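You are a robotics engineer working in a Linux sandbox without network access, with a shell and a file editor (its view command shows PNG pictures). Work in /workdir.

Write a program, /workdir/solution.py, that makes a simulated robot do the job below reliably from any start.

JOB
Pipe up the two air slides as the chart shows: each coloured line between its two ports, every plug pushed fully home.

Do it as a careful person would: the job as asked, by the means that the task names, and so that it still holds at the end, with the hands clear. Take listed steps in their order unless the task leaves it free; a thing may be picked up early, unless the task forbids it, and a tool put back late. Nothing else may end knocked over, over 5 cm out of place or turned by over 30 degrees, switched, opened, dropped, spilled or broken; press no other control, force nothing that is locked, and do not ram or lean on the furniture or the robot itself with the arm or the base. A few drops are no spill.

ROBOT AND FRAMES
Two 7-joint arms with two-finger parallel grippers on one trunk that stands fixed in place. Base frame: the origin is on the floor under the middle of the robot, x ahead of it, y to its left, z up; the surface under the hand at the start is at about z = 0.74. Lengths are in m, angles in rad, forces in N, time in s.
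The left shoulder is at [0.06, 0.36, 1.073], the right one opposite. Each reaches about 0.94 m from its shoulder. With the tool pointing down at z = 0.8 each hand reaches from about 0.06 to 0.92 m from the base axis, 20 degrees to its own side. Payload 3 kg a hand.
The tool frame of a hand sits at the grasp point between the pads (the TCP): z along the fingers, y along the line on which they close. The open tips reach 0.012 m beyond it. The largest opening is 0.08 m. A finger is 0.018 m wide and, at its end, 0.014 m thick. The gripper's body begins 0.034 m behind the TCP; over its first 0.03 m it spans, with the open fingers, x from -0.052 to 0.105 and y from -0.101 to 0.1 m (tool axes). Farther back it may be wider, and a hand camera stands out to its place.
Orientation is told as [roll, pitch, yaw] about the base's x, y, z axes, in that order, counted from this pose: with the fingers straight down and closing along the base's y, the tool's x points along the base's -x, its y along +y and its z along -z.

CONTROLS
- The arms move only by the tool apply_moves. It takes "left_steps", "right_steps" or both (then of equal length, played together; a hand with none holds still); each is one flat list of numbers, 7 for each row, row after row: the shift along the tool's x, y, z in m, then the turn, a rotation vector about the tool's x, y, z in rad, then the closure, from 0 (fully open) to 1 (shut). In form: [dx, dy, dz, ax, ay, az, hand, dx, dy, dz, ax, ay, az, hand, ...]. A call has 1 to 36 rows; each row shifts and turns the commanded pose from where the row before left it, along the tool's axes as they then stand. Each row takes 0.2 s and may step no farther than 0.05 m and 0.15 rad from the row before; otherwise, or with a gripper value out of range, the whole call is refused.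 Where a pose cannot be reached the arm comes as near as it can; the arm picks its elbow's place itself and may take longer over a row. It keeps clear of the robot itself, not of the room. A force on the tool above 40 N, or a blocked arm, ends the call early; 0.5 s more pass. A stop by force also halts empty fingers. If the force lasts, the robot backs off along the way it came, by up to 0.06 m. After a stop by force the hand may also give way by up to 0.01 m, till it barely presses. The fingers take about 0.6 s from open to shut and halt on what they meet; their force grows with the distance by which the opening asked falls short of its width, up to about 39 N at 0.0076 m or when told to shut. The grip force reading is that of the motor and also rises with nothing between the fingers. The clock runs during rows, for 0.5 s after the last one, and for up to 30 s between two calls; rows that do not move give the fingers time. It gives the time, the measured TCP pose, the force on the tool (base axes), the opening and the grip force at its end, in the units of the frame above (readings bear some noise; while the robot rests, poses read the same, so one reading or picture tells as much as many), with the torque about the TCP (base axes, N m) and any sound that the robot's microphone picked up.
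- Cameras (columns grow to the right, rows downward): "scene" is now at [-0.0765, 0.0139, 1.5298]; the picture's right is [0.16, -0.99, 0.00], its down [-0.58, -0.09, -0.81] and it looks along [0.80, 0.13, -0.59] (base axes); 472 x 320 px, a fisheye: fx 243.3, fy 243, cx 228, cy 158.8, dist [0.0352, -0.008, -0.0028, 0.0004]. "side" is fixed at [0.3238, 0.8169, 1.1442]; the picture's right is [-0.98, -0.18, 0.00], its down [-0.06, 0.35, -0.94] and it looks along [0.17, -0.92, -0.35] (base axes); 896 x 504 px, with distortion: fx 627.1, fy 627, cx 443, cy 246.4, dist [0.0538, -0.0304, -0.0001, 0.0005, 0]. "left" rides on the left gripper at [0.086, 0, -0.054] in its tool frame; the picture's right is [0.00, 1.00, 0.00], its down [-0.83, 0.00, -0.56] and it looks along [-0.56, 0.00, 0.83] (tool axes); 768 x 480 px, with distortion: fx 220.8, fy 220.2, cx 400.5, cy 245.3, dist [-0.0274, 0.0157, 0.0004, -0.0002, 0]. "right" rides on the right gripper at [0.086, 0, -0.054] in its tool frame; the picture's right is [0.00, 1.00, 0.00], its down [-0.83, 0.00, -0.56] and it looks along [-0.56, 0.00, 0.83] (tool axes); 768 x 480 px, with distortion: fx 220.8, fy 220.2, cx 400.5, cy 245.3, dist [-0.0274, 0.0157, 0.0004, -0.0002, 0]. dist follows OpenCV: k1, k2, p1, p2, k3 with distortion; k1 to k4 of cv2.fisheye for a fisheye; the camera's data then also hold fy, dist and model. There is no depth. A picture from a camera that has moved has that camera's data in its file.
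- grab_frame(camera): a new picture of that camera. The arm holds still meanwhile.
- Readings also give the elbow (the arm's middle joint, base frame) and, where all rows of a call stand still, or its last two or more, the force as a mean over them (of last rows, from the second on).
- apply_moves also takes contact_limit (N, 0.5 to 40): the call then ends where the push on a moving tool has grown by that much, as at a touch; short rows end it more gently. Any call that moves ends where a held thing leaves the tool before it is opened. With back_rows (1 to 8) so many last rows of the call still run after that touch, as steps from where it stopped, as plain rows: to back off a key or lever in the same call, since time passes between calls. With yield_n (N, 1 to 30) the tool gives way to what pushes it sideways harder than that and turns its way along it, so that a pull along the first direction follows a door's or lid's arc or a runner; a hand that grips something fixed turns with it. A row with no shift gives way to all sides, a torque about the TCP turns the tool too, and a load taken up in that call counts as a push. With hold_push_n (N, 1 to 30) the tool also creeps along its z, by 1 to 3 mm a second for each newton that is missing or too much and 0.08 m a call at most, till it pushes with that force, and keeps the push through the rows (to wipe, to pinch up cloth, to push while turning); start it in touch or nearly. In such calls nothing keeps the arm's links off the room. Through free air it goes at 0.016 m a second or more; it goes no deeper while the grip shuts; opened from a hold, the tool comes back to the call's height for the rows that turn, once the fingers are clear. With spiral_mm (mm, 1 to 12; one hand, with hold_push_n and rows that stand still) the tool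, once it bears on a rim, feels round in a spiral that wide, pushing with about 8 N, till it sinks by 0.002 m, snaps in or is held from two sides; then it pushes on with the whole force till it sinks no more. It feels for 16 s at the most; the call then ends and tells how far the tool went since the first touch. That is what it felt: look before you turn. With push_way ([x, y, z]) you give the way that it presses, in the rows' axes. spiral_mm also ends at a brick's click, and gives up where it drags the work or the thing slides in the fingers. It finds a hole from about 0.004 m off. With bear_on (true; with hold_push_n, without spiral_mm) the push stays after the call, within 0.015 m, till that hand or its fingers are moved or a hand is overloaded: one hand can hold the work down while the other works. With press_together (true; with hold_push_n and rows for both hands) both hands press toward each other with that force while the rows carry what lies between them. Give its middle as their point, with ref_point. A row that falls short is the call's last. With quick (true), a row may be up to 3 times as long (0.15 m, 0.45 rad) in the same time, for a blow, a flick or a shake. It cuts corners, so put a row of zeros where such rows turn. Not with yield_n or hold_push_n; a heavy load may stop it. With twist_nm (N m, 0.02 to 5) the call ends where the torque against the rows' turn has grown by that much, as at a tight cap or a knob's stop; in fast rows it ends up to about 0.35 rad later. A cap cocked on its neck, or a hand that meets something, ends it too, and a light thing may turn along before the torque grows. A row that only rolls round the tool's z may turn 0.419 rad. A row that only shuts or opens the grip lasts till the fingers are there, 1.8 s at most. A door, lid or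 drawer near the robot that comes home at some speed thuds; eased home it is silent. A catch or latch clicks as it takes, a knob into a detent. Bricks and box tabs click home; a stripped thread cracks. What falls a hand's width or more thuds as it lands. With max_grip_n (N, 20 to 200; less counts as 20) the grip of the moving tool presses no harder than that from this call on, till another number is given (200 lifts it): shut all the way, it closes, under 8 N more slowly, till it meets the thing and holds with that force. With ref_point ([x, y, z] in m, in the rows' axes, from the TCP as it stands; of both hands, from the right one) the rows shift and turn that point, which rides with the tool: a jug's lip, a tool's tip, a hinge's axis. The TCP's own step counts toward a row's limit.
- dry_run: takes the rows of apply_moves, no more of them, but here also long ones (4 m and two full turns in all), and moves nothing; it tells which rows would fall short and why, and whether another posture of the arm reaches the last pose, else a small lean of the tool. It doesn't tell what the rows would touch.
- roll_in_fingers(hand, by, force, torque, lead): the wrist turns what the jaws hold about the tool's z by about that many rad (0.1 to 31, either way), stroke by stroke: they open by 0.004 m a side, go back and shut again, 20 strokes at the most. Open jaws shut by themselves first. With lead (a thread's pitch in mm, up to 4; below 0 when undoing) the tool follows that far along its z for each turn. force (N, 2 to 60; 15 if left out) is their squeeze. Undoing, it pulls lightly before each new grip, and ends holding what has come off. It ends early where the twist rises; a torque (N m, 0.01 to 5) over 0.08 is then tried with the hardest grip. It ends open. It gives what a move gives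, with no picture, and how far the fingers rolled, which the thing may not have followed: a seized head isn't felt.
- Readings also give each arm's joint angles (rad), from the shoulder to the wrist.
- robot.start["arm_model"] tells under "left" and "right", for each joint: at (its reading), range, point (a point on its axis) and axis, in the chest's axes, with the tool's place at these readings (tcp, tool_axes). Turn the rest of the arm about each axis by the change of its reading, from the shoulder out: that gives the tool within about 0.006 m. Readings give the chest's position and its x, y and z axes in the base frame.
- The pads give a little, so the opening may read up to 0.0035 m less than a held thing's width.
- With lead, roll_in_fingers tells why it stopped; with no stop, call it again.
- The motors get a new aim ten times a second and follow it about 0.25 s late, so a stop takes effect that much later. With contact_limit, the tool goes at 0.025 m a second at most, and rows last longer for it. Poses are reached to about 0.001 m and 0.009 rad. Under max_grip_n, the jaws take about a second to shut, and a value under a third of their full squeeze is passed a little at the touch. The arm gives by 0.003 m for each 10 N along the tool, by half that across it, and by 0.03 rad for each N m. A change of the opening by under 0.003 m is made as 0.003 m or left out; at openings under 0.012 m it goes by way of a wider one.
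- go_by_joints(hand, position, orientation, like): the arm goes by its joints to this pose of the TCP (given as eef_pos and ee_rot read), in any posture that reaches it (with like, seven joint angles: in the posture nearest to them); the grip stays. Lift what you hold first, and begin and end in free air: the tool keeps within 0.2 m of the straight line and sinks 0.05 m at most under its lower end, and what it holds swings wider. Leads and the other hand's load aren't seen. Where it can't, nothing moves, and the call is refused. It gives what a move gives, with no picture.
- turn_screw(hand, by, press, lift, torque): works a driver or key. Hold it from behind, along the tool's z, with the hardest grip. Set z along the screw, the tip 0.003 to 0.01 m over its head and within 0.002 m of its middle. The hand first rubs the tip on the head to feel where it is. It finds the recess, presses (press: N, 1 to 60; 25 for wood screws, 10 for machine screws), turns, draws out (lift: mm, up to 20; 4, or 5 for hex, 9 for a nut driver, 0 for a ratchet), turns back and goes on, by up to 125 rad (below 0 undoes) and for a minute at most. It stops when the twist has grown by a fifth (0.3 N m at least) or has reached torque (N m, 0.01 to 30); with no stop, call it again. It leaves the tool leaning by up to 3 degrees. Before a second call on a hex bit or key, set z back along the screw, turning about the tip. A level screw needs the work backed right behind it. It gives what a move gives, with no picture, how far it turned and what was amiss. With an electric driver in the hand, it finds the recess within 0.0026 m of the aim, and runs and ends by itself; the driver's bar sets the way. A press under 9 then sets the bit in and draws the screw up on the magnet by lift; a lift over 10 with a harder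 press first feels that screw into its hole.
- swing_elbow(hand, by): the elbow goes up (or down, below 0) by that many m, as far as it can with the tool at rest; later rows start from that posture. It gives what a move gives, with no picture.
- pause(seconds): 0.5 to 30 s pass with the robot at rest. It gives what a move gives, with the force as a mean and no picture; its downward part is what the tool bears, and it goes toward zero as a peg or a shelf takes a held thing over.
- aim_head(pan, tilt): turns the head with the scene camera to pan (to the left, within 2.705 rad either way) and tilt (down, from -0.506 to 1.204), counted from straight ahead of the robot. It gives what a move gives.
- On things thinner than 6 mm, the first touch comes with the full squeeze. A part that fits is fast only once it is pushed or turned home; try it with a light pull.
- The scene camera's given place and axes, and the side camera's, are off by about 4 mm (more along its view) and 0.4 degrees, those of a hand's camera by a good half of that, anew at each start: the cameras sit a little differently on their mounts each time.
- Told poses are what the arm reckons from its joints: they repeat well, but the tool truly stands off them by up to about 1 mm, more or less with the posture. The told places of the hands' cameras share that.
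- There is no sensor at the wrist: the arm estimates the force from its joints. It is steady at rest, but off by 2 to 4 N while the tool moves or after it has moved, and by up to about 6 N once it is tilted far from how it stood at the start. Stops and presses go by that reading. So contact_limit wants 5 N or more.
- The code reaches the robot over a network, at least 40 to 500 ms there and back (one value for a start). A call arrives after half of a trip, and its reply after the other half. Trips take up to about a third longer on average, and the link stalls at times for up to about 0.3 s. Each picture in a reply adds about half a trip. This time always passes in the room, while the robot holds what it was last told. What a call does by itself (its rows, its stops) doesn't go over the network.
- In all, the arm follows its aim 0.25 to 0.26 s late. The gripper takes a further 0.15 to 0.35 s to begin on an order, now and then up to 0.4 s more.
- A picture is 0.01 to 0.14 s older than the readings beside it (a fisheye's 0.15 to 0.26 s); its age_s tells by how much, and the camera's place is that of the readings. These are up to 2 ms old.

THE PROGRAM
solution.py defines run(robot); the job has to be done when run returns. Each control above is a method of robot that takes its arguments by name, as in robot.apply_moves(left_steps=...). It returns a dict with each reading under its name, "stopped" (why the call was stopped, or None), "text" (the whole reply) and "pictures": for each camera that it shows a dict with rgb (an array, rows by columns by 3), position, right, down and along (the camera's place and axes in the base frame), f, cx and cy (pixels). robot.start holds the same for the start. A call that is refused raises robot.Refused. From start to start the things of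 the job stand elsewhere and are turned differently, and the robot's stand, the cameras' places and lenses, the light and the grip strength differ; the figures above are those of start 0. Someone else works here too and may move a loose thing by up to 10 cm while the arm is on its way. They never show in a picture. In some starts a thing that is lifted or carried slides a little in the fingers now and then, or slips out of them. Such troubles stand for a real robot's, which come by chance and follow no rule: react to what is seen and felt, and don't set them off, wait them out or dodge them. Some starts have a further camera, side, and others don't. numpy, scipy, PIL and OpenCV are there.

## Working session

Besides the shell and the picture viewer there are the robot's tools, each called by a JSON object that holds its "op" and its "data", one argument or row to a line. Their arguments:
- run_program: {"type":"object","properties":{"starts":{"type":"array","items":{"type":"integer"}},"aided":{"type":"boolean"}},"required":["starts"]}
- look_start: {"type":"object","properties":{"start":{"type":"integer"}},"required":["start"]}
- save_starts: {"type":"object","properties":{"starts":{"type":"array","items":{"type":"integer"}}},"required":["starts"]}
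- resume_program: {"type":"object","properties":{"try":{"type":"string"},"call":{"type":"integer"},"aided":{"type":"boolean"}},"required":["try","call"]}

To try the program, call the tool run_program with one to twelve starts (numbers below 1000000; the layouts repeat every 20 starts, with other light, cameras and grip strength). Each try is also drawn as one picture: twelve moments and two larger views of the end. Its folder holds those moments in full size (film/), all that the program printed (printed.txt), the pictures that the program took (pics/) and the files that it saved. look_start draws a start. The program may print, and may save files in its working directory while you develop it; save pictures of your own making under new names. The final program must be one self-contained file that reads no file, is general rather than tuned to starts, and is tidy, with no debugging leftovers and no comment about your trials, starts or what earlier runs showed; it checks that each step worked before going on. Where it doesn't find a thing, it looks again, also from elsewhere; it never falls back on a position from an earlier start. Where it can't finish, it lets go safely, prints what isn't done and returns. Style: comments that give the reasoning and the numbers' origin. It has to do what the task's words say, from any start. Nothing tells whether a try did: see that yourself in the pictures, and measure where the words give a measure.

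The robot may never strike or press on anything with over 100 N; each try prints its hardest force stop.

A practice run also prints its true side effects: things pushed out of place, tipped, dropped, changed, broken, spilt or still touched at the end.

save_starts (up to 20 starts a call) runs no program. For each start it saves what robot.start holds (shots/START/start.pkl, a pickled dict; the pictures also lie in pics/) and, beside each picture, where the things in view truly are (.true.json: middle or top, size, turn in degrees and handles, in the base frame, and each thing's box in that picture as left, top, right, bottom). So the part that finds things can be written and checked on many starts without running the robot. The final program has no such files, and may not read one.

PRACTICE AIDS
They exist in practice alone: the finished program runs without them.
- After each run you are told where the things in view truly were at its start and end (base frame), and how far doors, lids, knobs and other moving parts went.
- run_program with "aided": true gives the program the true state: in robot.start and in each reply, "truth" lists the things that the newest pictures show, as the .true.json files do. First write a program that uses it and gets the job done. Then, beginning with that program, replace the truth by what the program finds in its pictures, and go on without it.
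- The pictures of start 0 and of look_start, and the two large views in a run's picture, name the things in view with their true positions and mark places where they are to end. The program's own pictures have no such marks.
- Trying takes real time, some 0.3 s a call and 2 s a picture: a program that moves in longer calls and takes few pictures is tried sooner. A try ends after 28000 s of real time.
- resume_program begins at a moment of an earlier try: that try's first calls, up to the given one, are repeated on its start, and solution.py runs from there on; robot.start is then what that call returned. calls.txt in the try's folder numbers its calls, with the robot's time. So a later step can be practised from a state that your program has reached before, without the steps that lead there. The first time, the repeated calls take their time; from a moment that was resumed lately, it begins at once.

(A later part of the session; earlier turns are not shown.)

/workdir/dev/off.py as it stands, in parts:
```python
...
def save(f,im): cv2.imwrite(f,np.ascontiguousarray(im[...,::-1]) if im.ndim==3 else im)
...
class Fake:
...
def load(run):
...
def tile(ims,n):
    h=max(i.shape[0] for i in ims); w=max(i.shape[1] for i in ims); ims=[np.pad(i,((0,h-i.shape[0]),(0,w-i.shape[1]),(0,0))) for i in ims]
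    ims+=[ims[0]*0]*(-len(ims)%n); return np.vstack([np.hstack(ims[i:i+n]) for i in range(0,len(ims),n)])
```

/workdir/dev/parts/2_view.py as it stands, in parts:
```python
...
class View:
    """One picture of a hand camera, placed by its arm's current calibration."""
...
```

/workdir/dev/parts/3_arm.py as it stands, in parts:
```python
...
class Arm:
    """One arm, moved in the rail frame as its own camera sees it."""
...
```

```bash
cd /workdir/dev; cat parts/6_plugs.py parts/9_run.py; cat off.py; cat t10.py
```

```text
# ======================================================================================
# Plugs and tubes
# ======================================================================================
class Prism:
    """A prism or cut pyramid along x, whose outline can be scored against a picture."""

    def __init__(self, sides, ends, radii):
        angles = np.arange(sides) * 2 * np.pi / sides
        self.corners = np.array([(x, radius * np.cos(angle), radius * np.sin(angle))
                                 for x, radius in zip(ends, radii) for angle in angles])
        k = np.arange(sides)
        after, before = (k + 1) % sides, (k - 1) % sides
        walls = np.cross(self.corners[after] - self.corners[k], self.corners[k + sides] - self.corners[k])
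        self.normals = np.vstack([walls, (-1, 0, 0), (1, 0, 0)])
        self.offsets = np.sum(self.normals * self.corners[[*k, 0, sides]], axis=1)
        self.edges = np.r_[np.c_[k, k + sides], np.c_[k, after], np.c_[k + sides, after + sides]]
        self.edge_faces = np.r_[np.c_[k, before], np.c_[k, 0 * k + sides], np.c_[k, 0 * k + sides + 1]]

    def score(self, view, likeness, positions, axes, reach, sharp):
        """For each pose, by how much the likeness drops across the outline (at best 1).

        With sharp, plain contrast counts too: unlike the likeness, it peaks right on an edge.
        """
        eyes = np.einsum("nij,ni->nj", axes, view.position - positions)
        facing = (eyes @ self.normals.T > self.offsets)[:, self.edge_faces]
        outline = facing[..., 0] != facing[..., 1]
        poses, edges = np.nonzero(facing.any(axis=2) if sharp else outline)
        corners = view.project(positions[:, None] + self.corners @ axes.transpose(0, 2, 1))
        start, end = corners[poses, self.edges[edges, 0]], corners[poses, self.edges[edges, 1]]
        length = np.linalg.norm(end - start, axis=1) + 1e-9
        out = (end - start)[:, ::-1] * (1, -1) / length[:, None]
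        out *= reach * np.sign(np.sum(out * (start - corners.mean(axis=1)[poses]), axis=1))[:, None]
        spots = start + np.array([0.2, 0.5, 0.8])[:, None, None] * (end - start)
        probes = np.array([spots - out, spots + out])
        inner, outer = sample(likeness, probes)
        drop = (inner - outer) * outline[poses, edges]
        if sharp:
            inner, outer = sample(view.tones, probes)
            drop = 0.3 * drop + np.tanh(np.linalg.norm(inner - outer, axis=-1) / 0.25)
        return (np.bincount(poses, drop.mean(axis=0) * length, len(positions))
                / (np.bincount(poses, outline[poses, edges] * length, len(positions)) + 1e-9))


BODY = Prism(6, (-BODY_HALF, BODY_HALF), (BODY_RADIUS, BODY_RADIUS))
FERRULE = Prism(10, (FERRULE_END, -BODY_HALF), FERRULE_RADII)


class Plug:
    def __init__(self, colour, position, axes, quality=0.0):
        self.colour, self.position, self.axes, self.quality = colour, position, axes, quality
        self.yaw = float(np.arctan2(axes[1, 0], axes[0, 0]))
        self.tube = self.along(FERRULE_END)[None, :2]     # seen from above, from the ferrule on

    def along(self, distance):
        return self.position + np.multiply.outer(distance, self.axes[:, 0])


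def plug_score(views, colour, positions, axes, reach, sharp=False):
    """How well each pose explains the views; reach is the probes' distance from an edge."""
    total = 0.0
    for view in views:
        depth = (positions[0] - view.position) @ view.axes[:, 2]
        pixels = max(1.0, reach * view.lens[0, 0] / depth)
        total += BODY.score(view, view.maps[colour], positions, axes, pixels, sharp)
        total += 0.5 * FERRULE.score(view, view.maps["yellow"], positions, axes, pixels, sharp)
    return total / len(views)


def fit_plug(views, guess, spread):
    """Refine a plug's pose by a shrinking random search.

    spread is how far the guess may be off: along, then about the plug's x, y and z.
    """
    random = np.random.default_rng(0)

    def poses(changes):
        changes = changes * spread
        return (guess.position + changes[:, :3] @ guess.axes.T,
                guess.axes @ Rotation.from_euler("xyz", changes[:, 3:]).as_matrix())

    middle, scatter = np.zeros(6), np.eye(6)
    for stage, reach in enumerate((0.003, 0.0025, 0.002, 0.0015, 0.001, 0.001) + (0.0005,) * 7):
        changes = random.multivariate_normal(middle, scatter, 300 if stage < 2 else 120)
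        scores = plug_score(views, guess.colour, *poses(changes), reach, sharp=stage > 4)
        best = changes[np.argsort(0.003 * np.sum(changes ** 2, axis=1) - scores)[:18]]
        scatter = 0.25 * scatter + 0.75 * (best - middle).T @ (best - middle) / len(best)
        middle = best.mean(axis=0)
    positions, axes = poses(middle[None])
    quality = plug_score(views, guess.colour, positions, axes, 0.002)[0]
    return Plug(guess.colour, positions[0], axes[0], quality)


class Scene:
    """What a few overlapping views show of the lines in front of the rail."""

    CELL = 0.002
    TUBE_STEP = 0.008

    def __init__(self, views):
        self.views = views
        eyes = np.array([view.position for view in views])
        self.corner = np.array([eyes[:, 0].min() - 0.16, eyes[:, 1].min() - 0.2])
        self.grid = np.stack(np.meshgrid(np.arange(self.corner[0], -0.003, self.CELL),
                                         np.arange(self.corner[1], eyes[:, 1].max() + 0.2, self.CELL),
                                         indexing="ij"), -1)
        # A point in space belongs to a line if every view that shows it has that colour there.
        levels = np.arange(-0.006, 0.06, 0.004)
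        slices = [self._slice(level) for level in levels]
        self.shown = np.sum(slices[3][0], axis=0) >= 2
        self.solid, self.height = {}, {}
        for colour in COLOURS:
            stack = np.array([np.where(shown, maps[colour], 1).min(axis=0) * (shown.sum(axis=0) >= 2)
                              for shown, maps in slices])
            weights = ramp(stack, 0.4, 1.0) + 1e-9
            self.solid[colour] = stack.max(axis=0)
            self.height[colour] = np.tensordot(levels, weights, 1) / weights.sum(axis=0)

    def _slice(self, level):
        """Per view, which cells at that height it shows, and their likeness to each colour."""
        points = np.dstack([self.grid, np.full(self.grid.shape[:2], level)])
        shown, maps = [], {colour: [] for colour in COLOURS}
        for view in self.views:
            pixels = view.project(points)
            offset = points - view.position
            shown.append((sample(view.unhidden, pixels) > 0.9) & (np.abs(offset[..., 1]) < 0.3))
            for colour in COLOURS:
                maps[colour].append(sample(view.maps[colour], pixels) * shown[-1])
            # Black cannot be told from the blocks' dark feet, only from the bench.
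            maps["black"][-1] *= view.position[0] - offset[..., 0] * view.position[2] / offset[..., 2] < 0
        return np.array(shown), {colour: np.array(stack) for colour, stack in maps.items()}

    def at(self, image, places):
        """Values of a top view at (x, y) places."""
        return sample(image.astype(np.float32), ((places - self.corner) / self.CELL)[..., ::-1])

    def loose_plugs(self, colour, count, seated):
        """Up to count plugs of that colour, other than those seated at the given places."""
        disc = cv2.getStructuringElement(cv2.MORPH_ELLIPSE, (9, 9)).astype(np.float32)
        levels = (AXIS_HEIGHT, 0.022, 0.036)      # a plug may hang on other lines
        fills = []
        for level in levels:
            shown, maps = self._slice(level)
            mean = maps[colour].sum(axis=0) / np.maximum(shown.sum(axis=0), 2)
            fills.append(cv2.filter2D(mean, -1, disc / disc.sum()))
        fills = np.array(fills)
        fill = fills.max(axis=0)
        # A tube fills a third of a disc as wide as a plug.
        peaks = np.argwhere((fill == ndimage.maximum_filter(fill, 9)) & (fill > 0.42))
        plugs, tried = [], []
        for row, column in sorted(peaks, key=lambda peak: -fill[tuple(peak)]):
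            level = levels[np.argmax(fills[:, row, column] > fill[row, column] - 0.05)]
            spot = np.array([*self.grid[row, column], level])
            if len(tried) >= count + 3 or any(np.linalg.norm(spot - other) < 0.017 for other in tried + seated):
                continue
            tried.append(spot)
            plug = self._fit_at(colour, spot)
            others = seated + [other.position for other in plugs]
            if plug.quality > 0.5 and all(np.linalg.norm(plug.position - other) > 0.015 for other in others):
                plugs.append(plug)
            if sum(plug.quality > 0.9 for plug in plugs) >= count:
                break
        plugs = sorted(plugs, key=lambda plug: -plug.quality)[:count]
        for plug in plugs:
            plug.tube = self.follow_tube(plug)
        return plugs

    def _fit_at(self, colour, spot):
        yaws, shifts = np.meshgrid(np.arange(0, 2 * np.pi, np.pi / 12), (-0.008, -0.004, 0, 0.004, 0.008))
        axes = Rotation.from_euler("z", yaws.reshape(-1, 1)).as_matrix()
        positions = spot + shifts.reshape(-1, 1) * axes[:, :, 0]
        scores = plug_score(self.views, colour, positions, axes, 0.003)
        # The tube leaves at the back; the stem in front is bare metal.
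        for distance, weight in ((FERRULE_END - 0.005, 0.15), (STEM_END + 0.003, -0.15)):
            scores += weight * self.at(self.solid[colour], (positions + distance * axes[:, :, 0])[:, :2])
        best = np.argmax(scores)
        lying = spot[2] == AXIS_HEIGHT
        spread = (0.003, 0.002, 0.002, 0.15, 0.1, 0.15) if lying else (0.004, 0.003, 0.008, 0.3, 0.4, 0.2)
        return fit_plug(self.views, Plug(colour, positions[best], axes[best]), np.array(spread))

    def follow_tube(self, plug):
        """The tube's course seen from above, for a good half of its length (a beam search)."""
        ridge = cv2.GaussianBlur(self.solid[plug.colour].astype(np.float32), (0, 0), 0.8)
        bends = np.linspace(-0.45, 0.45, 11)
        paths = plug.along(FERRULE_END)[None, None, :2]
        headings, costs = np.array([plug.yaw + np.pi]), np.zeros(1)
        for _ in range(int(0.23 / self.TUBE_STEP)):
            turned = headings[:, None] + bends
            places = paths[:, -1:] + self.TUBE_STEP * np.stack([np.cos(turned), np.sin(turned)], -1)
            totals = costs[:, None] + 1.5 * bends ** 2 - self.at(ridge, places)
            keep = np.unravel_index(np.argsort(totals, axis=None)[:200], totals.shape)
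            paths = np.concatenate([paths[keep[0]], places[keep][:, None]], axis=1)
            headings, costs = turned[keep], totals[keep]
        backed = np.flatnonzero(self.at(ridge, paths[0]) > 0.3)
        return paths[0][:backed.max(initial=0) + 1]


def run(robot):
    arms = [Arm(robot, name) for name in SIDES]
    views = [arm.look_from((0.48, 0.19 * arm.side, 0.26), tool_axes(0.15)) for arm in arms]
    origin, yaw = find_rail(views)
    print(origin, yaw)
    for arm in arms:
        arm.rail = np.r_[origin, BENCH_Z, yaw]
    arms[1].move(((-0.13, -0.5, 0.25), tool_axes()))
    for arm, view in zip(arms, views):
        view.place()
        s = arm.side
        vs = [arm.look_down(-0.13, s * y) for y in (0.32, 0.22, 0.12, 0.02)]
        print(adjust(arm, vs, 0.015), arm.rail, arm.mount)
        for x, y, z, lean, yaw in ((-0.11, 0.05, 0.09, 0.2, 0.5), (-0.045, 0.06, 0.06, LEAN, 0), (-0.045, 0.16, 0.06, LEAN, 0), (-0.045, 0.265, 0.06, LEAN, 0), (-0.11, 0.24, 0.09, 0.2, -0.5)):
            vs.append(arm.look_from((x, s * y, z), tool_axes(lean, s * yaw)))
            print(arm.pose()[0].round(4), arm.reply[arm.name + '_joint angles'])
        print(adjust(arm, vs, 0.01), arm.rail, arm.mount)
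        for x in (-0.15, -0.2, -0.25):
            rows, _ = arm._rows([((x, s * 0.33, 0.016), tool_axes(LEAN))], 0.045)
            rep = robot.dry_run(**arm._steps(rows)); print(x, rep)
        arm.move(((-0.11, s * 0.2, 0.25), tool_axes(0.2)))
        arm.look_from((0.0, 0.0, 0.30), tool_axes(0.5))
        arm.move(((-0.13, s * 0.5, 0.25), tool_axes()))
"""offline loader: rebuild Views from a run's log.pkl + pics"""
import sol, pickle, glob, json, cv2, numpy as np
from sol import *
np.set_printoptions(suppress=True,precision=4,linewidth=200)
def save(f,im): cv2.imwrite(f,np.ascontiguousarray(im[...,::-1]) if im.ndim==3 else im)
def zoom(im,f): return cv2.resize(im,None,fx=f,fy=f,interpolation=cv2.INTER_CUBIC)
class Fake:
    def __init__(s,start): s.start=start
def load(run):
    d=glob.glob(f'/workdir/runs/{run}')[0]; log=pickle.load(open(d+'/log.pkl','rb'))
    files=sorted([f for f in glob.glob(d+'/pics/*.png') if not f.split('/')[-1].startswith('000_')],key=lambda f:int(f.split('/')[-1].split('_')[0]))
    arms={n:Arm(Fake(log[0][2]),n) for n in SIDES}; views=[]; last=log[0][2]; k=0
    for i,(n,kw,rep) in enumerate(log):
        if 'left_eef_pos' in rep: last=rep
        if n=='grab_frame':
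            c=kw['camera']; f=files[k]; k+=1
            if c not in arms: continue
            p=dict(rep['pictures'][c]); p['rgb']=cv2.imread(f)[...,::-1].copy(); arms[c].reply=last
            v=View(arms[c],p); v.call=i; v.truth=rep.get('truth'); v.file=f; views.append(v)
    return arms,views,log
def truth(layout):
    T={}
    for c in ['scene','left','right','side']:
        for t in json.load(open(f'/workdir/shots/{layout%20}/pics/000_{c}.true.json'))['things']: T[(t['name'],tuple(t['centre']))]=t
    return list(T.values())
RGB={'yellow':(230,190,0),'red':(230,0,0),'green':(0,170,0),'blue':(0,60,255),'black':(0,0,0)}
def draw_scene(sc,plugs,f=3,thr=0.55):
    im=np.full(sc.grid.shape[:2]+(3,),255,np.uint8); im[~sc.shown]=225
    for c in ['black','yellow','red','green','blue']:
        m=sc.solid[c]>thr; im[m]=RGB[c]; lo=m&(sc.height[c]<0.009); im[lo]=(np.array(RGB[c])*0.45+140)
    im=cv2.resize(im,None,fx=f,fy=f,interpolation=cv2.INTER_NEAREST)
    px=lambda p: (((np.array(p)[...,:2]-sc.corner)/sc.CELL+0.5)*f)[...,::-1].astype(np.int32)
    for p in plugs:
        cv2.polylines(im,[px(p.tube)],False,(255,0,255),1); cv2.arrowedLine(im,tuple(px(p.position).tolist()),tuple(px(p.along(0.03)).tolist()),(255,0,255),1)
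    return im[::-1,::-1].copy()
def draw_plug(v,p,f=4,half=40):
    c=v.project(p.position).astype(int); o=c-half
    im=cv2.getRectSubPix((255*np.clip(v.balanced*0.8,0,1)**0.7).astype(np.uint8),(2*half+1,2*half+1),tuple(map(float,c))); im=zoom(im,f)
    for pr in (sol.BODY,sol.FERRULE):
        q=((v.project(p.position+pr.corners@p.axes.T)-o+0.5)*f-0.5).round().astype(int)
        fac=((v.position-p.position)@p.axes@pr.normals.T>pr.offsets)[pr.edge_faces].any(1)
        for a,b in pr.edges[fac]: cv2.line(im,tuple(q[a].tolist()),tuple(q[b].tolist()),(0,255,255),1)
    return im[::-1,::-1]
def tile(ims,n):
    h=max(i.shape[0] for i in ims); w=max(i.shape[1] for i in ims); ims=[np.pad(i,((0,h-i.shape[0]),(0,w-i.shape[1]),(0,0))) for i in ims]
    ims+=[ims[0]*0]*(-len(ims)%n); return np.vstack([np.hstack(ims[i:i+n]) for i in range(0,len(ims),n)])
from off import *
import time
ims=[]
for st,o in [(3,(0.62,0.0605)),(7,(.569,.11)),(14,(.6215,.012)),(17,(.622,.063))]:
    arms,V,log=load(f'006_start{st}'); T=truth(st)
    for n,vs,cv in [('left',V[2:11],V[11]),('right',V[12:21],V[21])]:
        a=arms[n]; a.rail=np.r_[o,.74,0]
        for v in vs: v.place()
        pads=find_pads(vs[:4]); adjust(a,vs[4:8],0.015,pads); k=adjust(a,vs[:8],0.006,pads); cv.place()
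        print(st,n,len(pads),k,a.rail,a.bias,''.join(c[:3]+' ' for c in read_chart(cv) or []))
        t=time.time(); sc=Scene(vs[:4]); t1=time.time(); P=[p for c in COLOURS for p in sc.loose_plugs(c,2,[])]; print('   t',round(t1-t,1),round(time.time()-t1,1),end=' ')
        for p in P:
            c=a.to_base(p.along(0.002),np.eye(3))[0]; t=min([t for t in T if t['name']==p.colour+' plug'],key=lambda t:np.linalg.norm(c-t['centre']))
            print(p.colour[:3],f'{p.quality:.2f}',((c-t['centre'])*1000).round().astype(int),round(np.degrees(p.yaw)-t['yaw']-90),end='; ')
        print(); ims.append(draw_scene(sc,P,2))
save('a.png',tile(ims,2))
```

View /workdir/start0/pics/000_side.png

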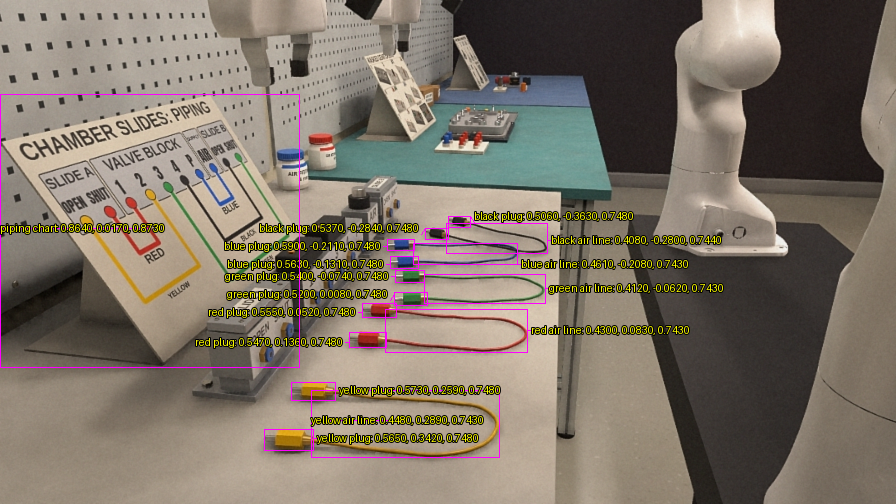

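View /workdir/dev/a.png

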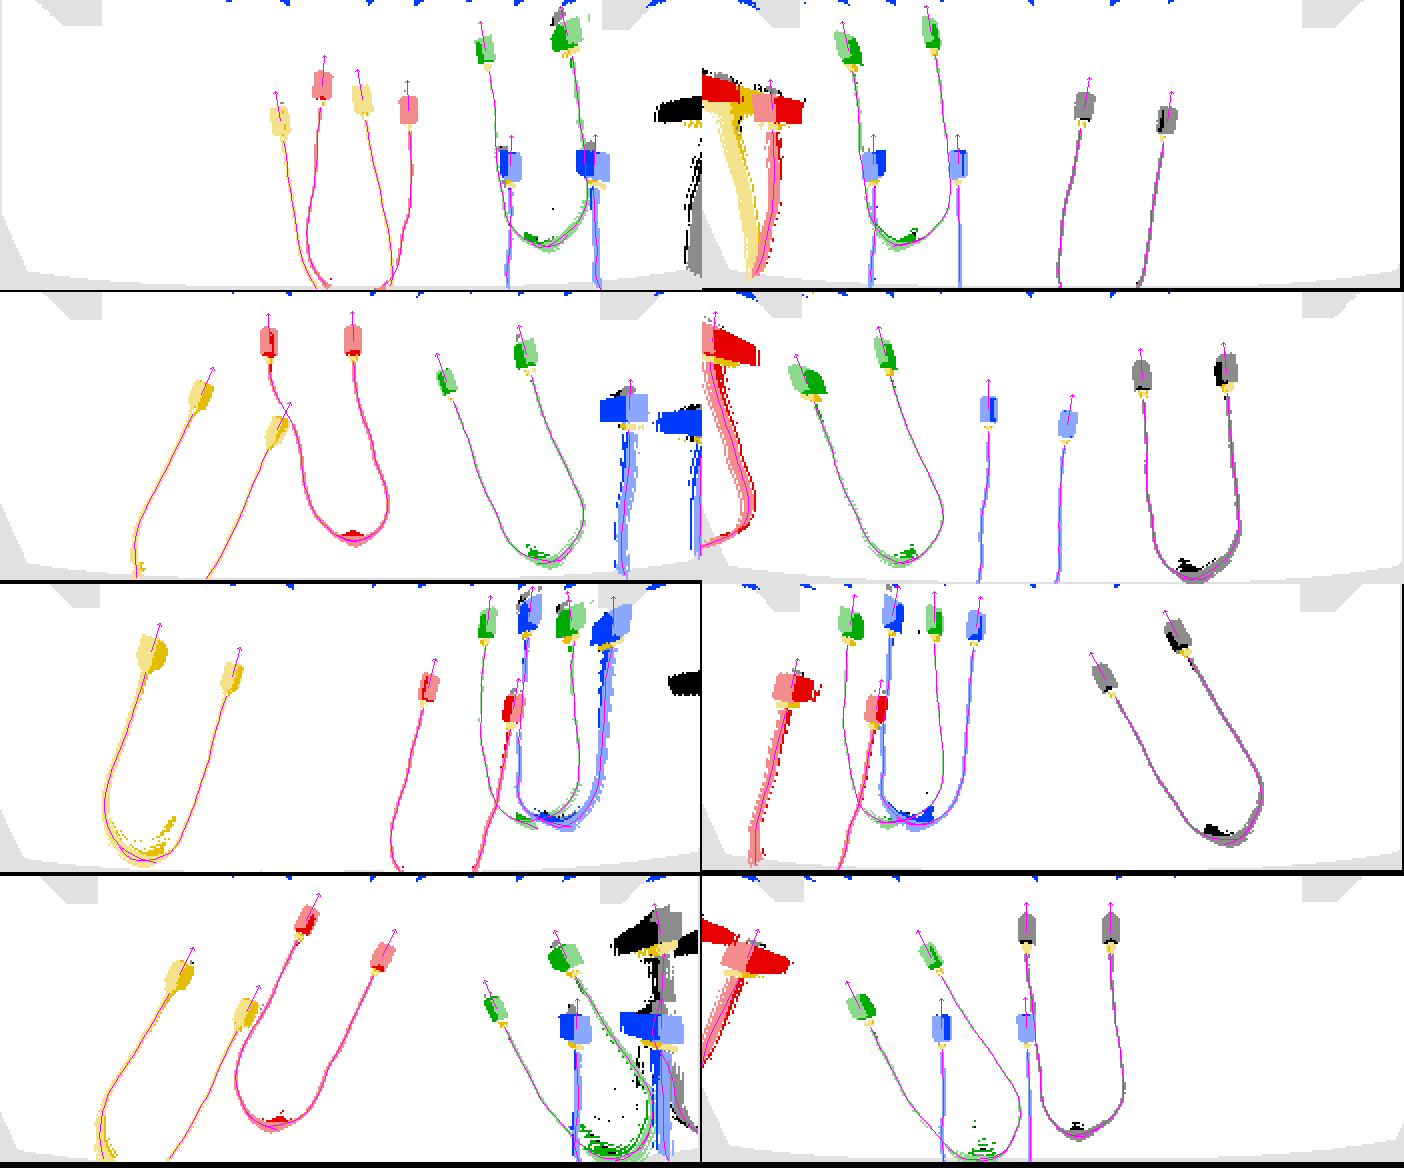

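View /workdir/dev/scenes.png

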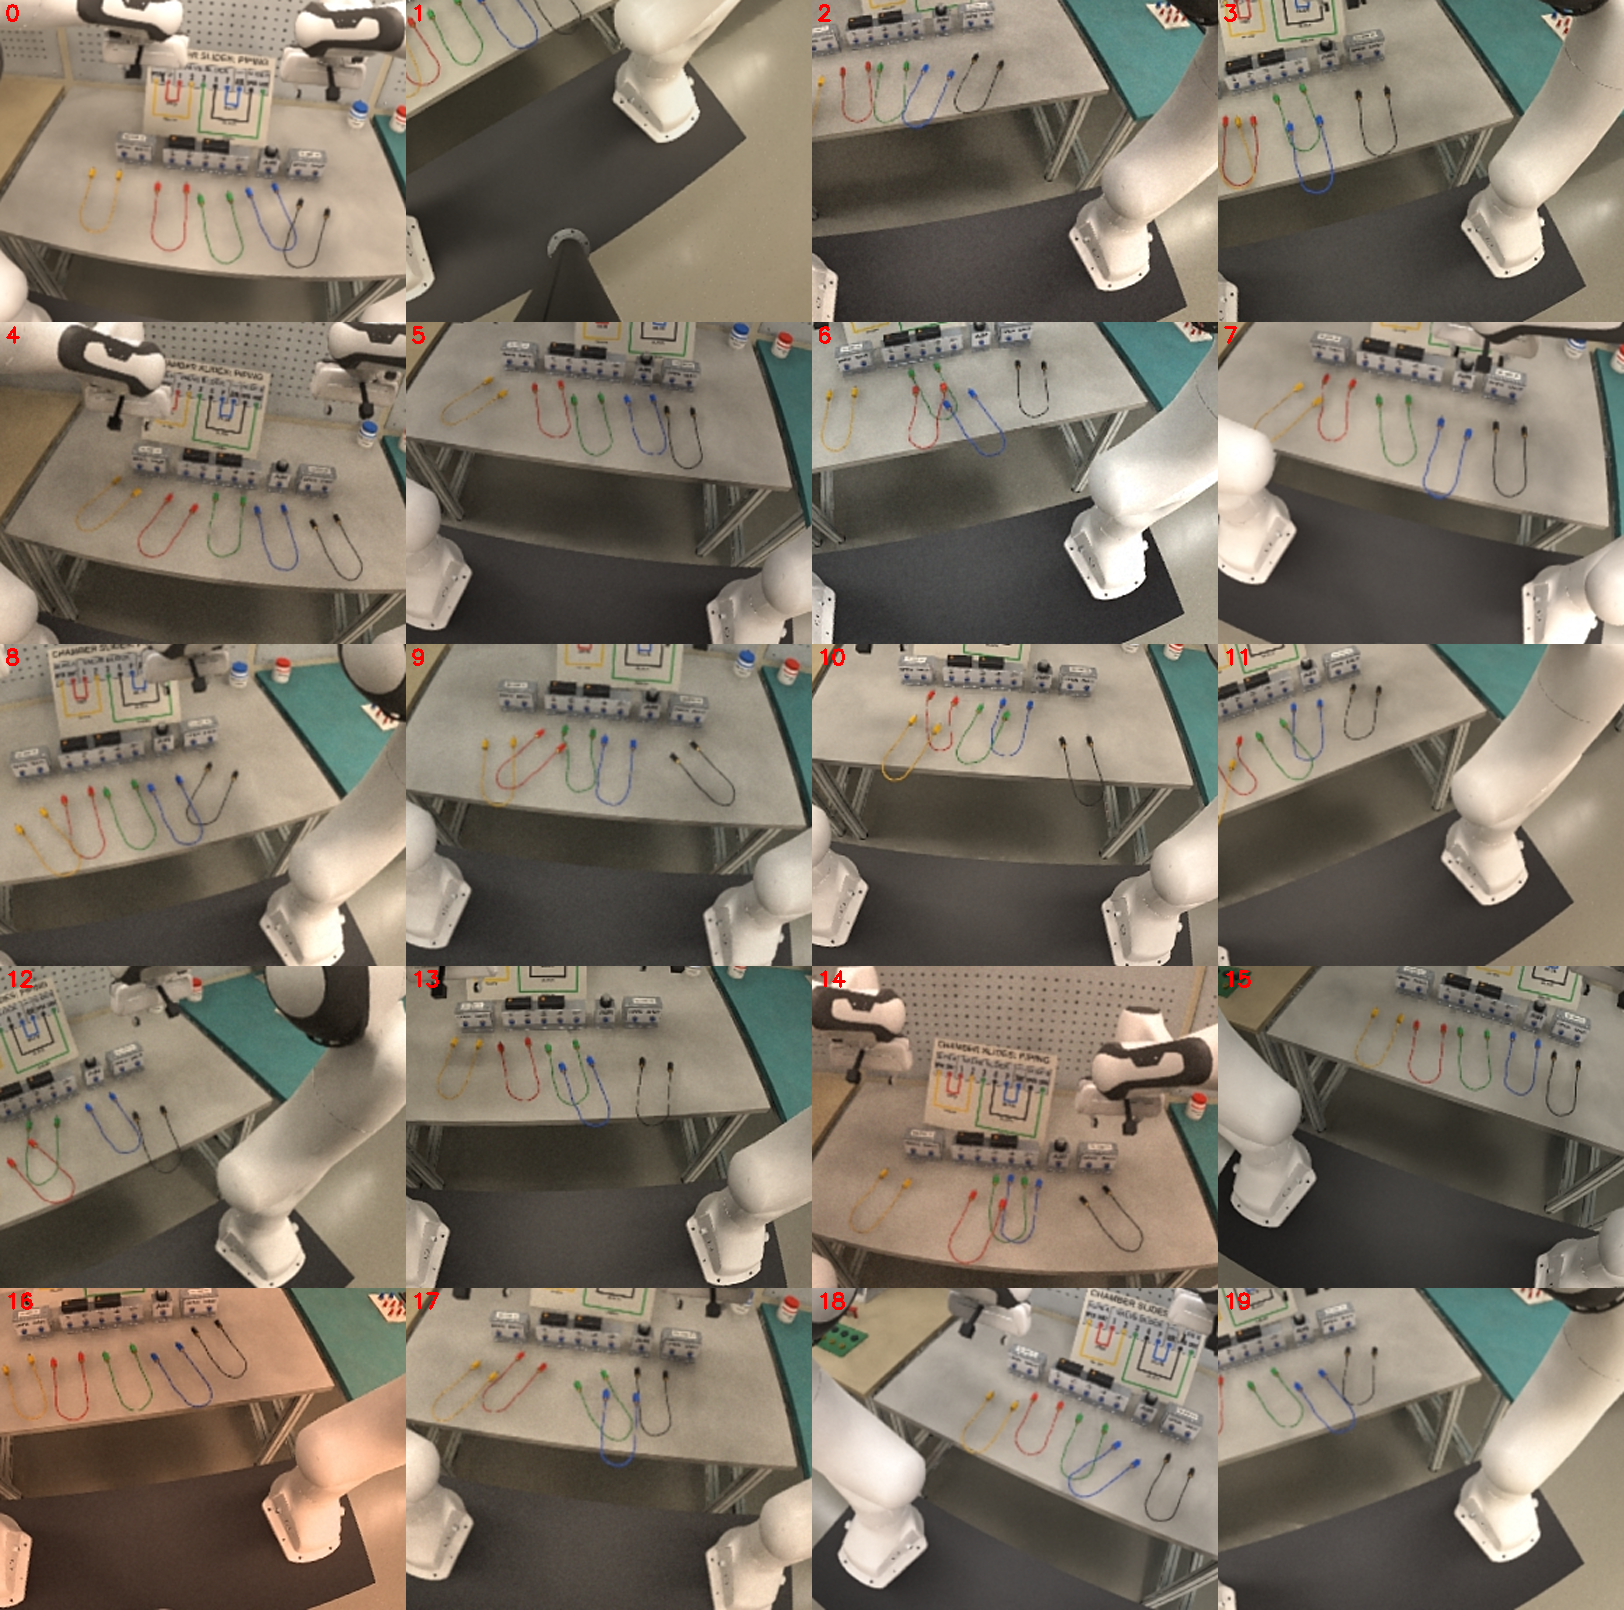

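```bash
cd /workdir/dev; cat cam.py; ls ../runs/005_start0 ../runs/005_start0/pics; cat ../runs/005_start0/printed.txt | cut -c1-250 | head -70; nproc; free -g
```

```text
import numpy as np, cv2, pickle, json
class Cam:
    def __init__(s,d):
        s.rgb=d['rgb']; s.p=np.array(d['position'],float)
        M=np.array([d['right'],d['down'],d['along']],float).T
        u,_,v=np.linalg.svd(M); s.R=u@v
        s.K=np.array([[d['f'],0,d['cx']],[0,d.get('fy',d['f']),d['cy']],[0,0,1.]]); s.D=np.array(d.get('dist',[0]*5),float); s.fish=d.get('model')=='fisheye'
    def proj(s,P):
        P=np.asarray(P,float); q=(P.reshape(-1,3)-s.p)@s.R
        x=q[:,0]/q[:,2]; y=q[:,1]/q[:,2]
        if s.fish:
            r=np.hypot(x,y)+1e-12; t=np.arctan(r); k=s.D; f=t*(1+k[0]*t**2+k[1]*t**4+k[2]*t**6+k[3]*t**8)/r; xd,yd=x*f,y*f
        else:
            k1,k2,p1,p2,k3=s.D; r=x*x+y*y; f=1+k1*r+k2*r*r+k3*r**3
            xd=x*f+2*p1*x*y+p2*(r+2*x*x); yd=y*f+p1*(r+2*y*y)+2*p2*x*y
        return np.stack([s.K[0,0]*xd+s.K[0,2],s.K[1,1]*yd+s.K[1,2]],-1).reshape(P.shape[:-1]+(2,))
    def ray(s,uv):
        uv=np.asarray(uv,float).reshape(-1,1,2)
        n=(cv2.fisheye.undistortPoints(uv,s.K,s.D) if s.fish else cv2.undistortPointsIter(uv,s.K,s.D,None,None,(3,50,1e-9))).reshape(-1,2)
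        d=np.c_[n,np.ones(len(n))]@s.R.T
        return d/np.linalg.norm(d,axis=1,keepdims=True)
    def ortho(s,o,ex,ey,w,h,res):
        X,Y=np.meshgrid(np.arange(w)*res,np.arange(h)*res)
        P=np.array(o)+X[...,None]*np.array(ex)+Y[...,None]*np.array(ey)
        uv=s.proj(P).astype(np.float32)
        return cv2.remap(s.rgb,uv[...,0],uv[...,1],cv2.INTER_CUBIC)
def tri(obs):
    A=np.zeros((3,3)); b=np.zeros(3)
    for c,uv in obs:
        d=c.ray(uv)[0]; M=np.eye(3)-np.outer(d,d); A+=M; b+=M@c.p
    return np.linalg.solve(A,b)
def pk(f): return Cam(list(pickle.load(open(f,'rb'))['pictures'].values())[0])
def picd(f):
    d=json.load(open(f.replace('.png','.json'))); d['rgb']=cv2.imread(f)[...,::-1].copy(); return d
def pic(f): return Cam(picd(f))
def save(f,im): cv2.imwrite(f,np.ascontiguousarray(im[...,::-1]) if im.ndim==3 else im)
../runs/005_start0:
calls.txt
film
film.png
front0.pkl
front1.pkl
front2.pkl
grip0.pkl
grip1.pkl
grip2.pkl
in0.pkl
in1.pkl
in2.pkl
pics
pre0.pkl
pre1.pkl
pre2.pkl
printed.txt
solution.py
top.pkl

../runs/005_start0/pics:
000_left.json
000_left.png
000_right.json
000_right.png
000_scene.json
000_scene.png
000_side.json
000_side.png
003_left.json
003_left.png
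007_left.json
007_left.png
009_left.json
009_left.png
011_left.json
011_left.png
025_left.json
025_left.png
045_left.json
045_left.png
057_left.json
057_left.png
060_left.json
060_left.png
062_left.json
062_left.png
065_left.json
065_left.png
068_left.json
068_left.png
071_left.json
071_left.png
082_left.json
082_left.png
086_left.json
086_left.png
088_left.json
088_left.png
091_left.json
091_left.png
094_left.json
094_left.png
098_left.json
098_left.png
108_left.json
108_left.png
above 5.6 [0.542  0.1348 0.7713] [-0.009, -0.42, 0.096] [ 2.6 -0.4 -0.7] [0.06, 0.27, -0.02] 0.0359 []
up 6.6 [0.5417 0.1354 0.7558] [0.005, -0.419, 0.08] [ 1.3 -1.5  0.4] [0.23, 0.2, 0.03] 0.0359 []
closed 8.2 [0.5416 0.1357 0.756 ] [0.005, -0.419, 0.08] [ 1.4 -1.4 -0.2] [0.19, 0.2, 0.04] 0.0172 []
lift 9.6 [0.5422 0.1361 0.7997] [0.007, -0.419, 0.078] [ 1.3 -1.3 -0.2] [0.22, 0.15, 0.0] 0.0172 []
    [([0.547, 0.137, 0.792], -85.0, 90, [0.784, 0.8])]
front 11.0 [0.5807 0.1953 0.7933] [-0.009, -0.422, 0.01] [ 0.5 -1.5 -0.3] [0.24, 0.1, 0.01] 0.0172 []
still 11.9 [0.5806 0.1955 0.7933] [-0.007, -0.422, 0.012] [ 1.1 -1.  -1.1] [0.17, 0.1, -0.01] 0.0172 []
still 12.8 [0.5807 0.1954 0.7934] [-0.007, -0.422, 0.012] [ 0.8 -0.9 -1.2] [0.17, 0.06, -0.01] 0.0172 []
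still 13.8 [0.5806 0.1955 0.7934] [-0.007, -0.422, 0.012] [ 0.8 -0.9 -1.1] [0.16, 0.07, -0.03] 0.0172 []
small 0.0003 14.6 [0.5806 0.1955 0.7934] [-0.007, -0.422, 0.012] [ 0.9 -1.1 -1. ] [0.19, 0.08, 0.01] 0.0172 []
small 0.0003 15.5 [0.5803 0.1965 0.7943] [-0.007, -0.422, 0.012] [ 0.8 -0.9 -1.4] [0.17, 0.07, -0.13] 0.0172 []
small 0.0003 16.4 [0.5804 0.1964 0.7943] [-0.007, -0.422, 0.012] [ 0.6 -0.8 -1.4] [0.17, 0.05, -0.13] 0.0172 []
small -0.0003 17.3 [0.5804 0.1964 0.7943] [-0.007, -0.422, 0.012] [ 0.6 -0.7 -1.5] [0.16, 0.03, -0.13] 0.0172 []
small -0.0003 18.2 [0.5804 0.1964 0.7943] [-0.007, -0.422, 0.012] [ 0.6 -0.8 -1.3] [0.16, 0.05, -0.14] 0.0172 []
small -0.0003 19.1 [0.5807 0.1953 0.7931] [-0.007, -0.422, 0.012] [ 0.9  0.4 -0.1] [0.0, 0.09, -0.03] 0.0172 []
front 20.0 [0.5869 0.1961 0.7941] [0.002, -0.421, 0.0] [ 0.7 -1.  -0.2] [0.0, 0.15, 0.02] 0.0172 []
    [([0.592, 0.197, 0.786], -90.0, 90, [0.778, 0.794])]
push 21.2 [0.5888 0.1964 0.7938] [0.003, -0.421, 0.0] [ 1.3 -0.4 -0.1] [0.04, 0.21, 0.0] 0.0172 []
push 22.1 [0.5904 0.1967 0.7939] [0.002, -0.421, 0.0] [ 0.3 -0.4 -0.5] [0.05, 0.13, 0.0] 0.0172 []
push 23.0 [0.5914 0.1957 0.7941] [0.002, -0.422, 0.0] [ 1.6 -0.4 -0.6] [0.12, 0.31, 0.13] 0.0172 []
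push 23.9 [0.5931 0.196  0.7941] [0.002, -0.421, 0.0] [ 0.5 -1.1  0.1] [0.18, 0.16, 0.06] 0.0172 []
push 24.8 [0.5943 0.1967 0.7941] [0.003, -0.421, 0.0] [ 0.1 -0.2  0.1] [0.13, 0.22, 0.02] 0.0172 []
push 25.7 [0.5955 0.1967 0.794 ] [0.003, -0.421, 0.002] [-2.4  1.1  0.8] [0.11, 0.14, 0.04] 0.0172 []
push 26.6 [0.5962 0.1966 0.7943] [0.006, -0.421, 0.002] [-4.1  0.9  0.6] [0.18, 0.07, 0.1] 0.0172 []
push 27.5 [0.5982 0.1967 0.7943] [0.004, -0.421, 0.002] [-3.2  1.2  0.3] [0.03, 0.02, -0.02] 0.0172 []
push 28.4 [0.5992 0.1967 0.7941] [0.003, -0.419, 0.002] [-5.9  1.2  0.7] [0.07, 0.02, 0.0] 0.0172 []
push 29.3 [0.5997 0.1967 0.7941] [0.003, -0.419, 0.0] [-7.4  1.9  1.3] [0.01, 0.06, 0.02] 0.0172 []
push 30.2 [0.6    0.1966 0.7942] [0.005, -0.417, 0.0] [-9.3  1.5  2.3] [0.01, 0.18, 0.03] 0.0172 []
push 31.1 [0.6008 0.1969 0.7941] [0.005, -0.417, -0.002] [-12.9   0.7   1.6] [0.02, 0.03, 0.1] 0.0172 []
push 31.9 [0.604  0.1968 0.7942] [0.005, -0.417, 0.0] [-8.7  3.   1.6] [-0.01, 0.06, -0.02] 0.0172 ['heard: snap']
push 32.8 [0.6053 0.1968 0.7941] [0.005, -0.419, 0.0] [-9.5  2.6  0.9] [-0.07, 0.0, 0.0] 0.0172 []
push 33.7 [0.6053 0.1968 0.7941] [0.005, -0.417, -0.002] [-12.9   2.9   1.9] [-0.08, 0.0, -0.02] 0.0172 []
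push 34.6 [0.6054 0.1968 0.7942] [0.007, -0.415, -0.002] [-19.7   4.4   2.5] [-0.09, -0.03, -0.02] 0.0172 []
    [([0.61, 0.197, 0.786], -90.0, 90, [0.778, 0.794])]
pull 35.8 [0.6054 0.1968 0.7941] [0.007, -0.417, -0.002] [-16.4   2.2   2.4] [-0.05, -0.04, -0.02] 0.0172 []
pull 36.7 [0.6054 0.1968 0.7941] [0.005, -0.417, -0.002] [-13.5   2.7   1.8] [-0.07, -0.04, -0.02] 0.0172 []
pull 37.6 [0.6054 0.1968 0.7941] [0.005, -0.419, -0.002] [-10.2   2.8   1.3] [-0.06, -0.03, -0.05] 0.0172 []
pull 38.6 [0.6054 0.1968 0.7941] [0.005, -0.419, -0.002] [-7.4  2.8  1.1] [-0.07, -0.01, -0.02] 0.0172 []
pull 39.5 [0.6053 0.1968 0.794 ] [0.005, -0.42, 0.0] [-4.8  2.3  0.8] [-0.05, -0.03, -0.02] 0.0172 []
pull 40.4 [0.6053 0.1968 0.794 ] [0.003, -0.42, 0.0] [-1.8  2.3  0.1] [-0.08, -0.02, -0.03] 0.0172 []
    [([0.61, 0.197, 0.786], -90.0, 90, [0.778, 0.794])]
open 41.5 [0.6054 0.1956 0.7941] [0.003, -0.42, -0.009] [0.2 0.5 0.2] [-0.13, 0.07, -0.01] 0.0302 []
    [([0.61, 0.197, 0.786], -90.0, 90, [0.778, 0.794])]
above 46.0 [0.5517 0.0519 0.7699] [-0.002, -0.415, -0.302] [1.2 0.1 0.3] [0.12, 0.22, -0.09] 0.0361 []
up 47.0 [0.5519 0.0526 0.7567] [0.002, -0.424, -0.3] [ 1.1 -2.   1. ] [0.33, 0.24, -0.02] 0.0361 []
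closed 48.6 [0.552  0.0531 0.7565] [0.002, -0.424, -0.3] [ 2.3 -0.5  0.7] [0.2, 0.29, -0.07] 0.0174 []
lift 50.0 [0.5504 0.052  0.8005] [0.002, -0.424, -0.293] [ 1.7 -1.   0. ] [0.15, 0.31, -0.1] 0.0174 []
    [([0.61, 0.197, 0.786], -90.0, 90, [0.778, 0.794]), ([0.555, 0.051, 0.792], -106.0, 90, [0.784, 0.8])]
front 51.6 [0.5806 0.1048 0.7927] [-0.003, -0.414, 0.0] [ 1.  -0.2  0.2] [0.0, 0.09, -0.08] 0.0174 []
front 52.5 [0.5883 0.1038 0.7941] [-0.002, -0.426, 0.005] [ 0.1 -1.6  0.2] [0.0, 0.0, 0.06] 0.0174 []
    [([0.61, 0.197, 0.786], -90.0, 90, [0.778, 0.794]), ([0.593, 0.104, 0.786], -89.0, 90, [0.778, 0.794])]
cl 55.9 [0.6057 0.1045 0.7943] [0.005, -0.419, 0.002] [-20.9   5.5   7.4] [0.01, 0.19, 0.08] 0.0174 ['heard: snap']
    [([0.61, 0.197, 0.786], -90.0, 90, [0.778, 0.794]), ([0.61, 0.105, 0.786], -89.0, 90, [0.778, 0.794])]
pull 57.0 [0.6057 0.1045 0.7943] [0.003, -0.419, 0.002] [-20.7   5.4   7.5] [0.02, 0.21, 0.09] 0.0174 []
pull 58.0 [0.6057 0.1045 0.7943] [0.003, -0.419, 0.002] [-17.9   5.    7.1] [0.01, 0.25, 0.07] 0.0174 []
pull 58.9 [0.6057 0.1045 0.7942] [0.003, -0.421, 0.002] [-15.4   4.5   6.3] [0.02, 0.23, 0.09] 0.0174 []
pull 59.8 [0.6057 0.1045 0.7942] [0.002, -0.421, 0.002] [-11.8   2.3   5.4] [0.01, 0.24, 0.05] 0.0172 []
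pull 60.7 [0.6057 0.1046 0.7942] [0.002, -0.423, 0.002] [-9.2  2.2  5.1] [-0.03, 0.23, 0.04] 0.0172 []
pull 61.6 [0.6057 0.1045 0.7942] [0.002, -0.423, 0.003] [-6.1  1.2  4.5] [0.01, 0.27, 0.03] 0.0172 []
    [([0.61, 0.197, 0.786], -90.0, 90, [0.778, 0.794]), ([0.61, 0.105, 0.786], -89.0, 90, [0.778, 0.794])]
open 63.3 [0.6056 0.1046 0.7941] [0.0, -0.424, 0.003] [ 1.  -0.6  0.4] [-0.01, 0.24, 0.04] 0.0302 []
    [([0.61, 0.197, 0.786], -90.0, 90, [0.778, 0.794]), ([0.61, 0.105, 0.786], -89.0, 90, [0.778, 0.794])]
above 68.3 [0.5598 0.3426 0.7701] [0.005, -0.414, 0.084] [2.  0.7 0.2] [-0.11, 0.19, -0.04] 0.0361 []
up 69.2 [0.56   0.341  0.7557] [-0.003, -0.422, 0.089] [ 0.6 -0.1  1. ] [0.02, 0.22, 0.04] 0.0361 []
closed 70.8 [0.5598 0.3411 0.7556] [-0.003, -0.422, 0.089] [ 0.4 -0.2  0.5] [0.05, 0.17, 0.05] 0.0172 []
lift 72.2 [0.5597 0.3408 0.7998] [-0.001, -0.422, 0.087] [ 0.9 -1.3  0.1] [0.12, 0.2, -0.01] 0.0172 []
    [([0.565, 0.342, 0.793], -85.0, 90, [0.785, 0.801])]
front 73.8 [0.581  0.2528 0.7939] [0.002, -0.414, 0.003] [ 0.1 -0.6  0.1] [0.1, 0.21, -0.14] 0.0172 []
front 74.7 [0.588  0.2523 0.7942] [0.0, -0.423, 0.002] [ 1.1 -1.2  1.5] [0.07, 0.33, 0.05] 0.0172 []
    [([0.593, 0.253, 0.787], -90.0, 90, [0.779, 0.795])]
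2
               total        used        free      shared  buff/cache   available
Mem:               3           0           3           0           0           3
Swap:              0           0           0
```

```bash
cd /workdir/dev; cat > t11.py <<'EOF'
from off import *
import time
st=pickle.load(open('/workdir/shots/0/start.pkl','rb'))
a=Arm(Fake(st),'left'); a.rail=np.array([0.621,0.252-0.293,0.74,0])
ims=[]
for n in ['pre','grip','front','in']:
  for i in range(3):
    rep=pickle.load(open(f'../runs/005_start0/{n}{i}.pkl','rb')); a.reply=dict(st); a.reply['left_gripper_width']={'pre':0.036,'in':0.03}.get(n,0.0173)
    v=View(a,rep['pictures']['left'])
    ims.append(v.rgb[120:420,200:600])
    print(n,i,v.tool[0])
save('a.png',tile(ims,3))
EOF
python3 t11.py
```

```text
pre 0 [-0.0794  0.176   0.0162]
pre 1 [-0.0691  0.0935  0.0168]
pre 2 [-0.0617  0.3811  0.0164]
grip 0 [-0.0795  0.176   0.0163]
grip 1 [-0.0693  0.0933  0.0167]
grip 2 [-0.0618  0.3812  0.0163]
front 0 [-0.0343  0.2368  0.0543]
front 1 [-0.0333  0.144   0.0545]
front 2 [-0.0335  0.2928  0.0545]
in 0 [-0.016   0.237   0.0546]
in 1 [-0.0156  0.1448  0.0546]
in 2 [-0.0163  0.2932  0.0546]
```

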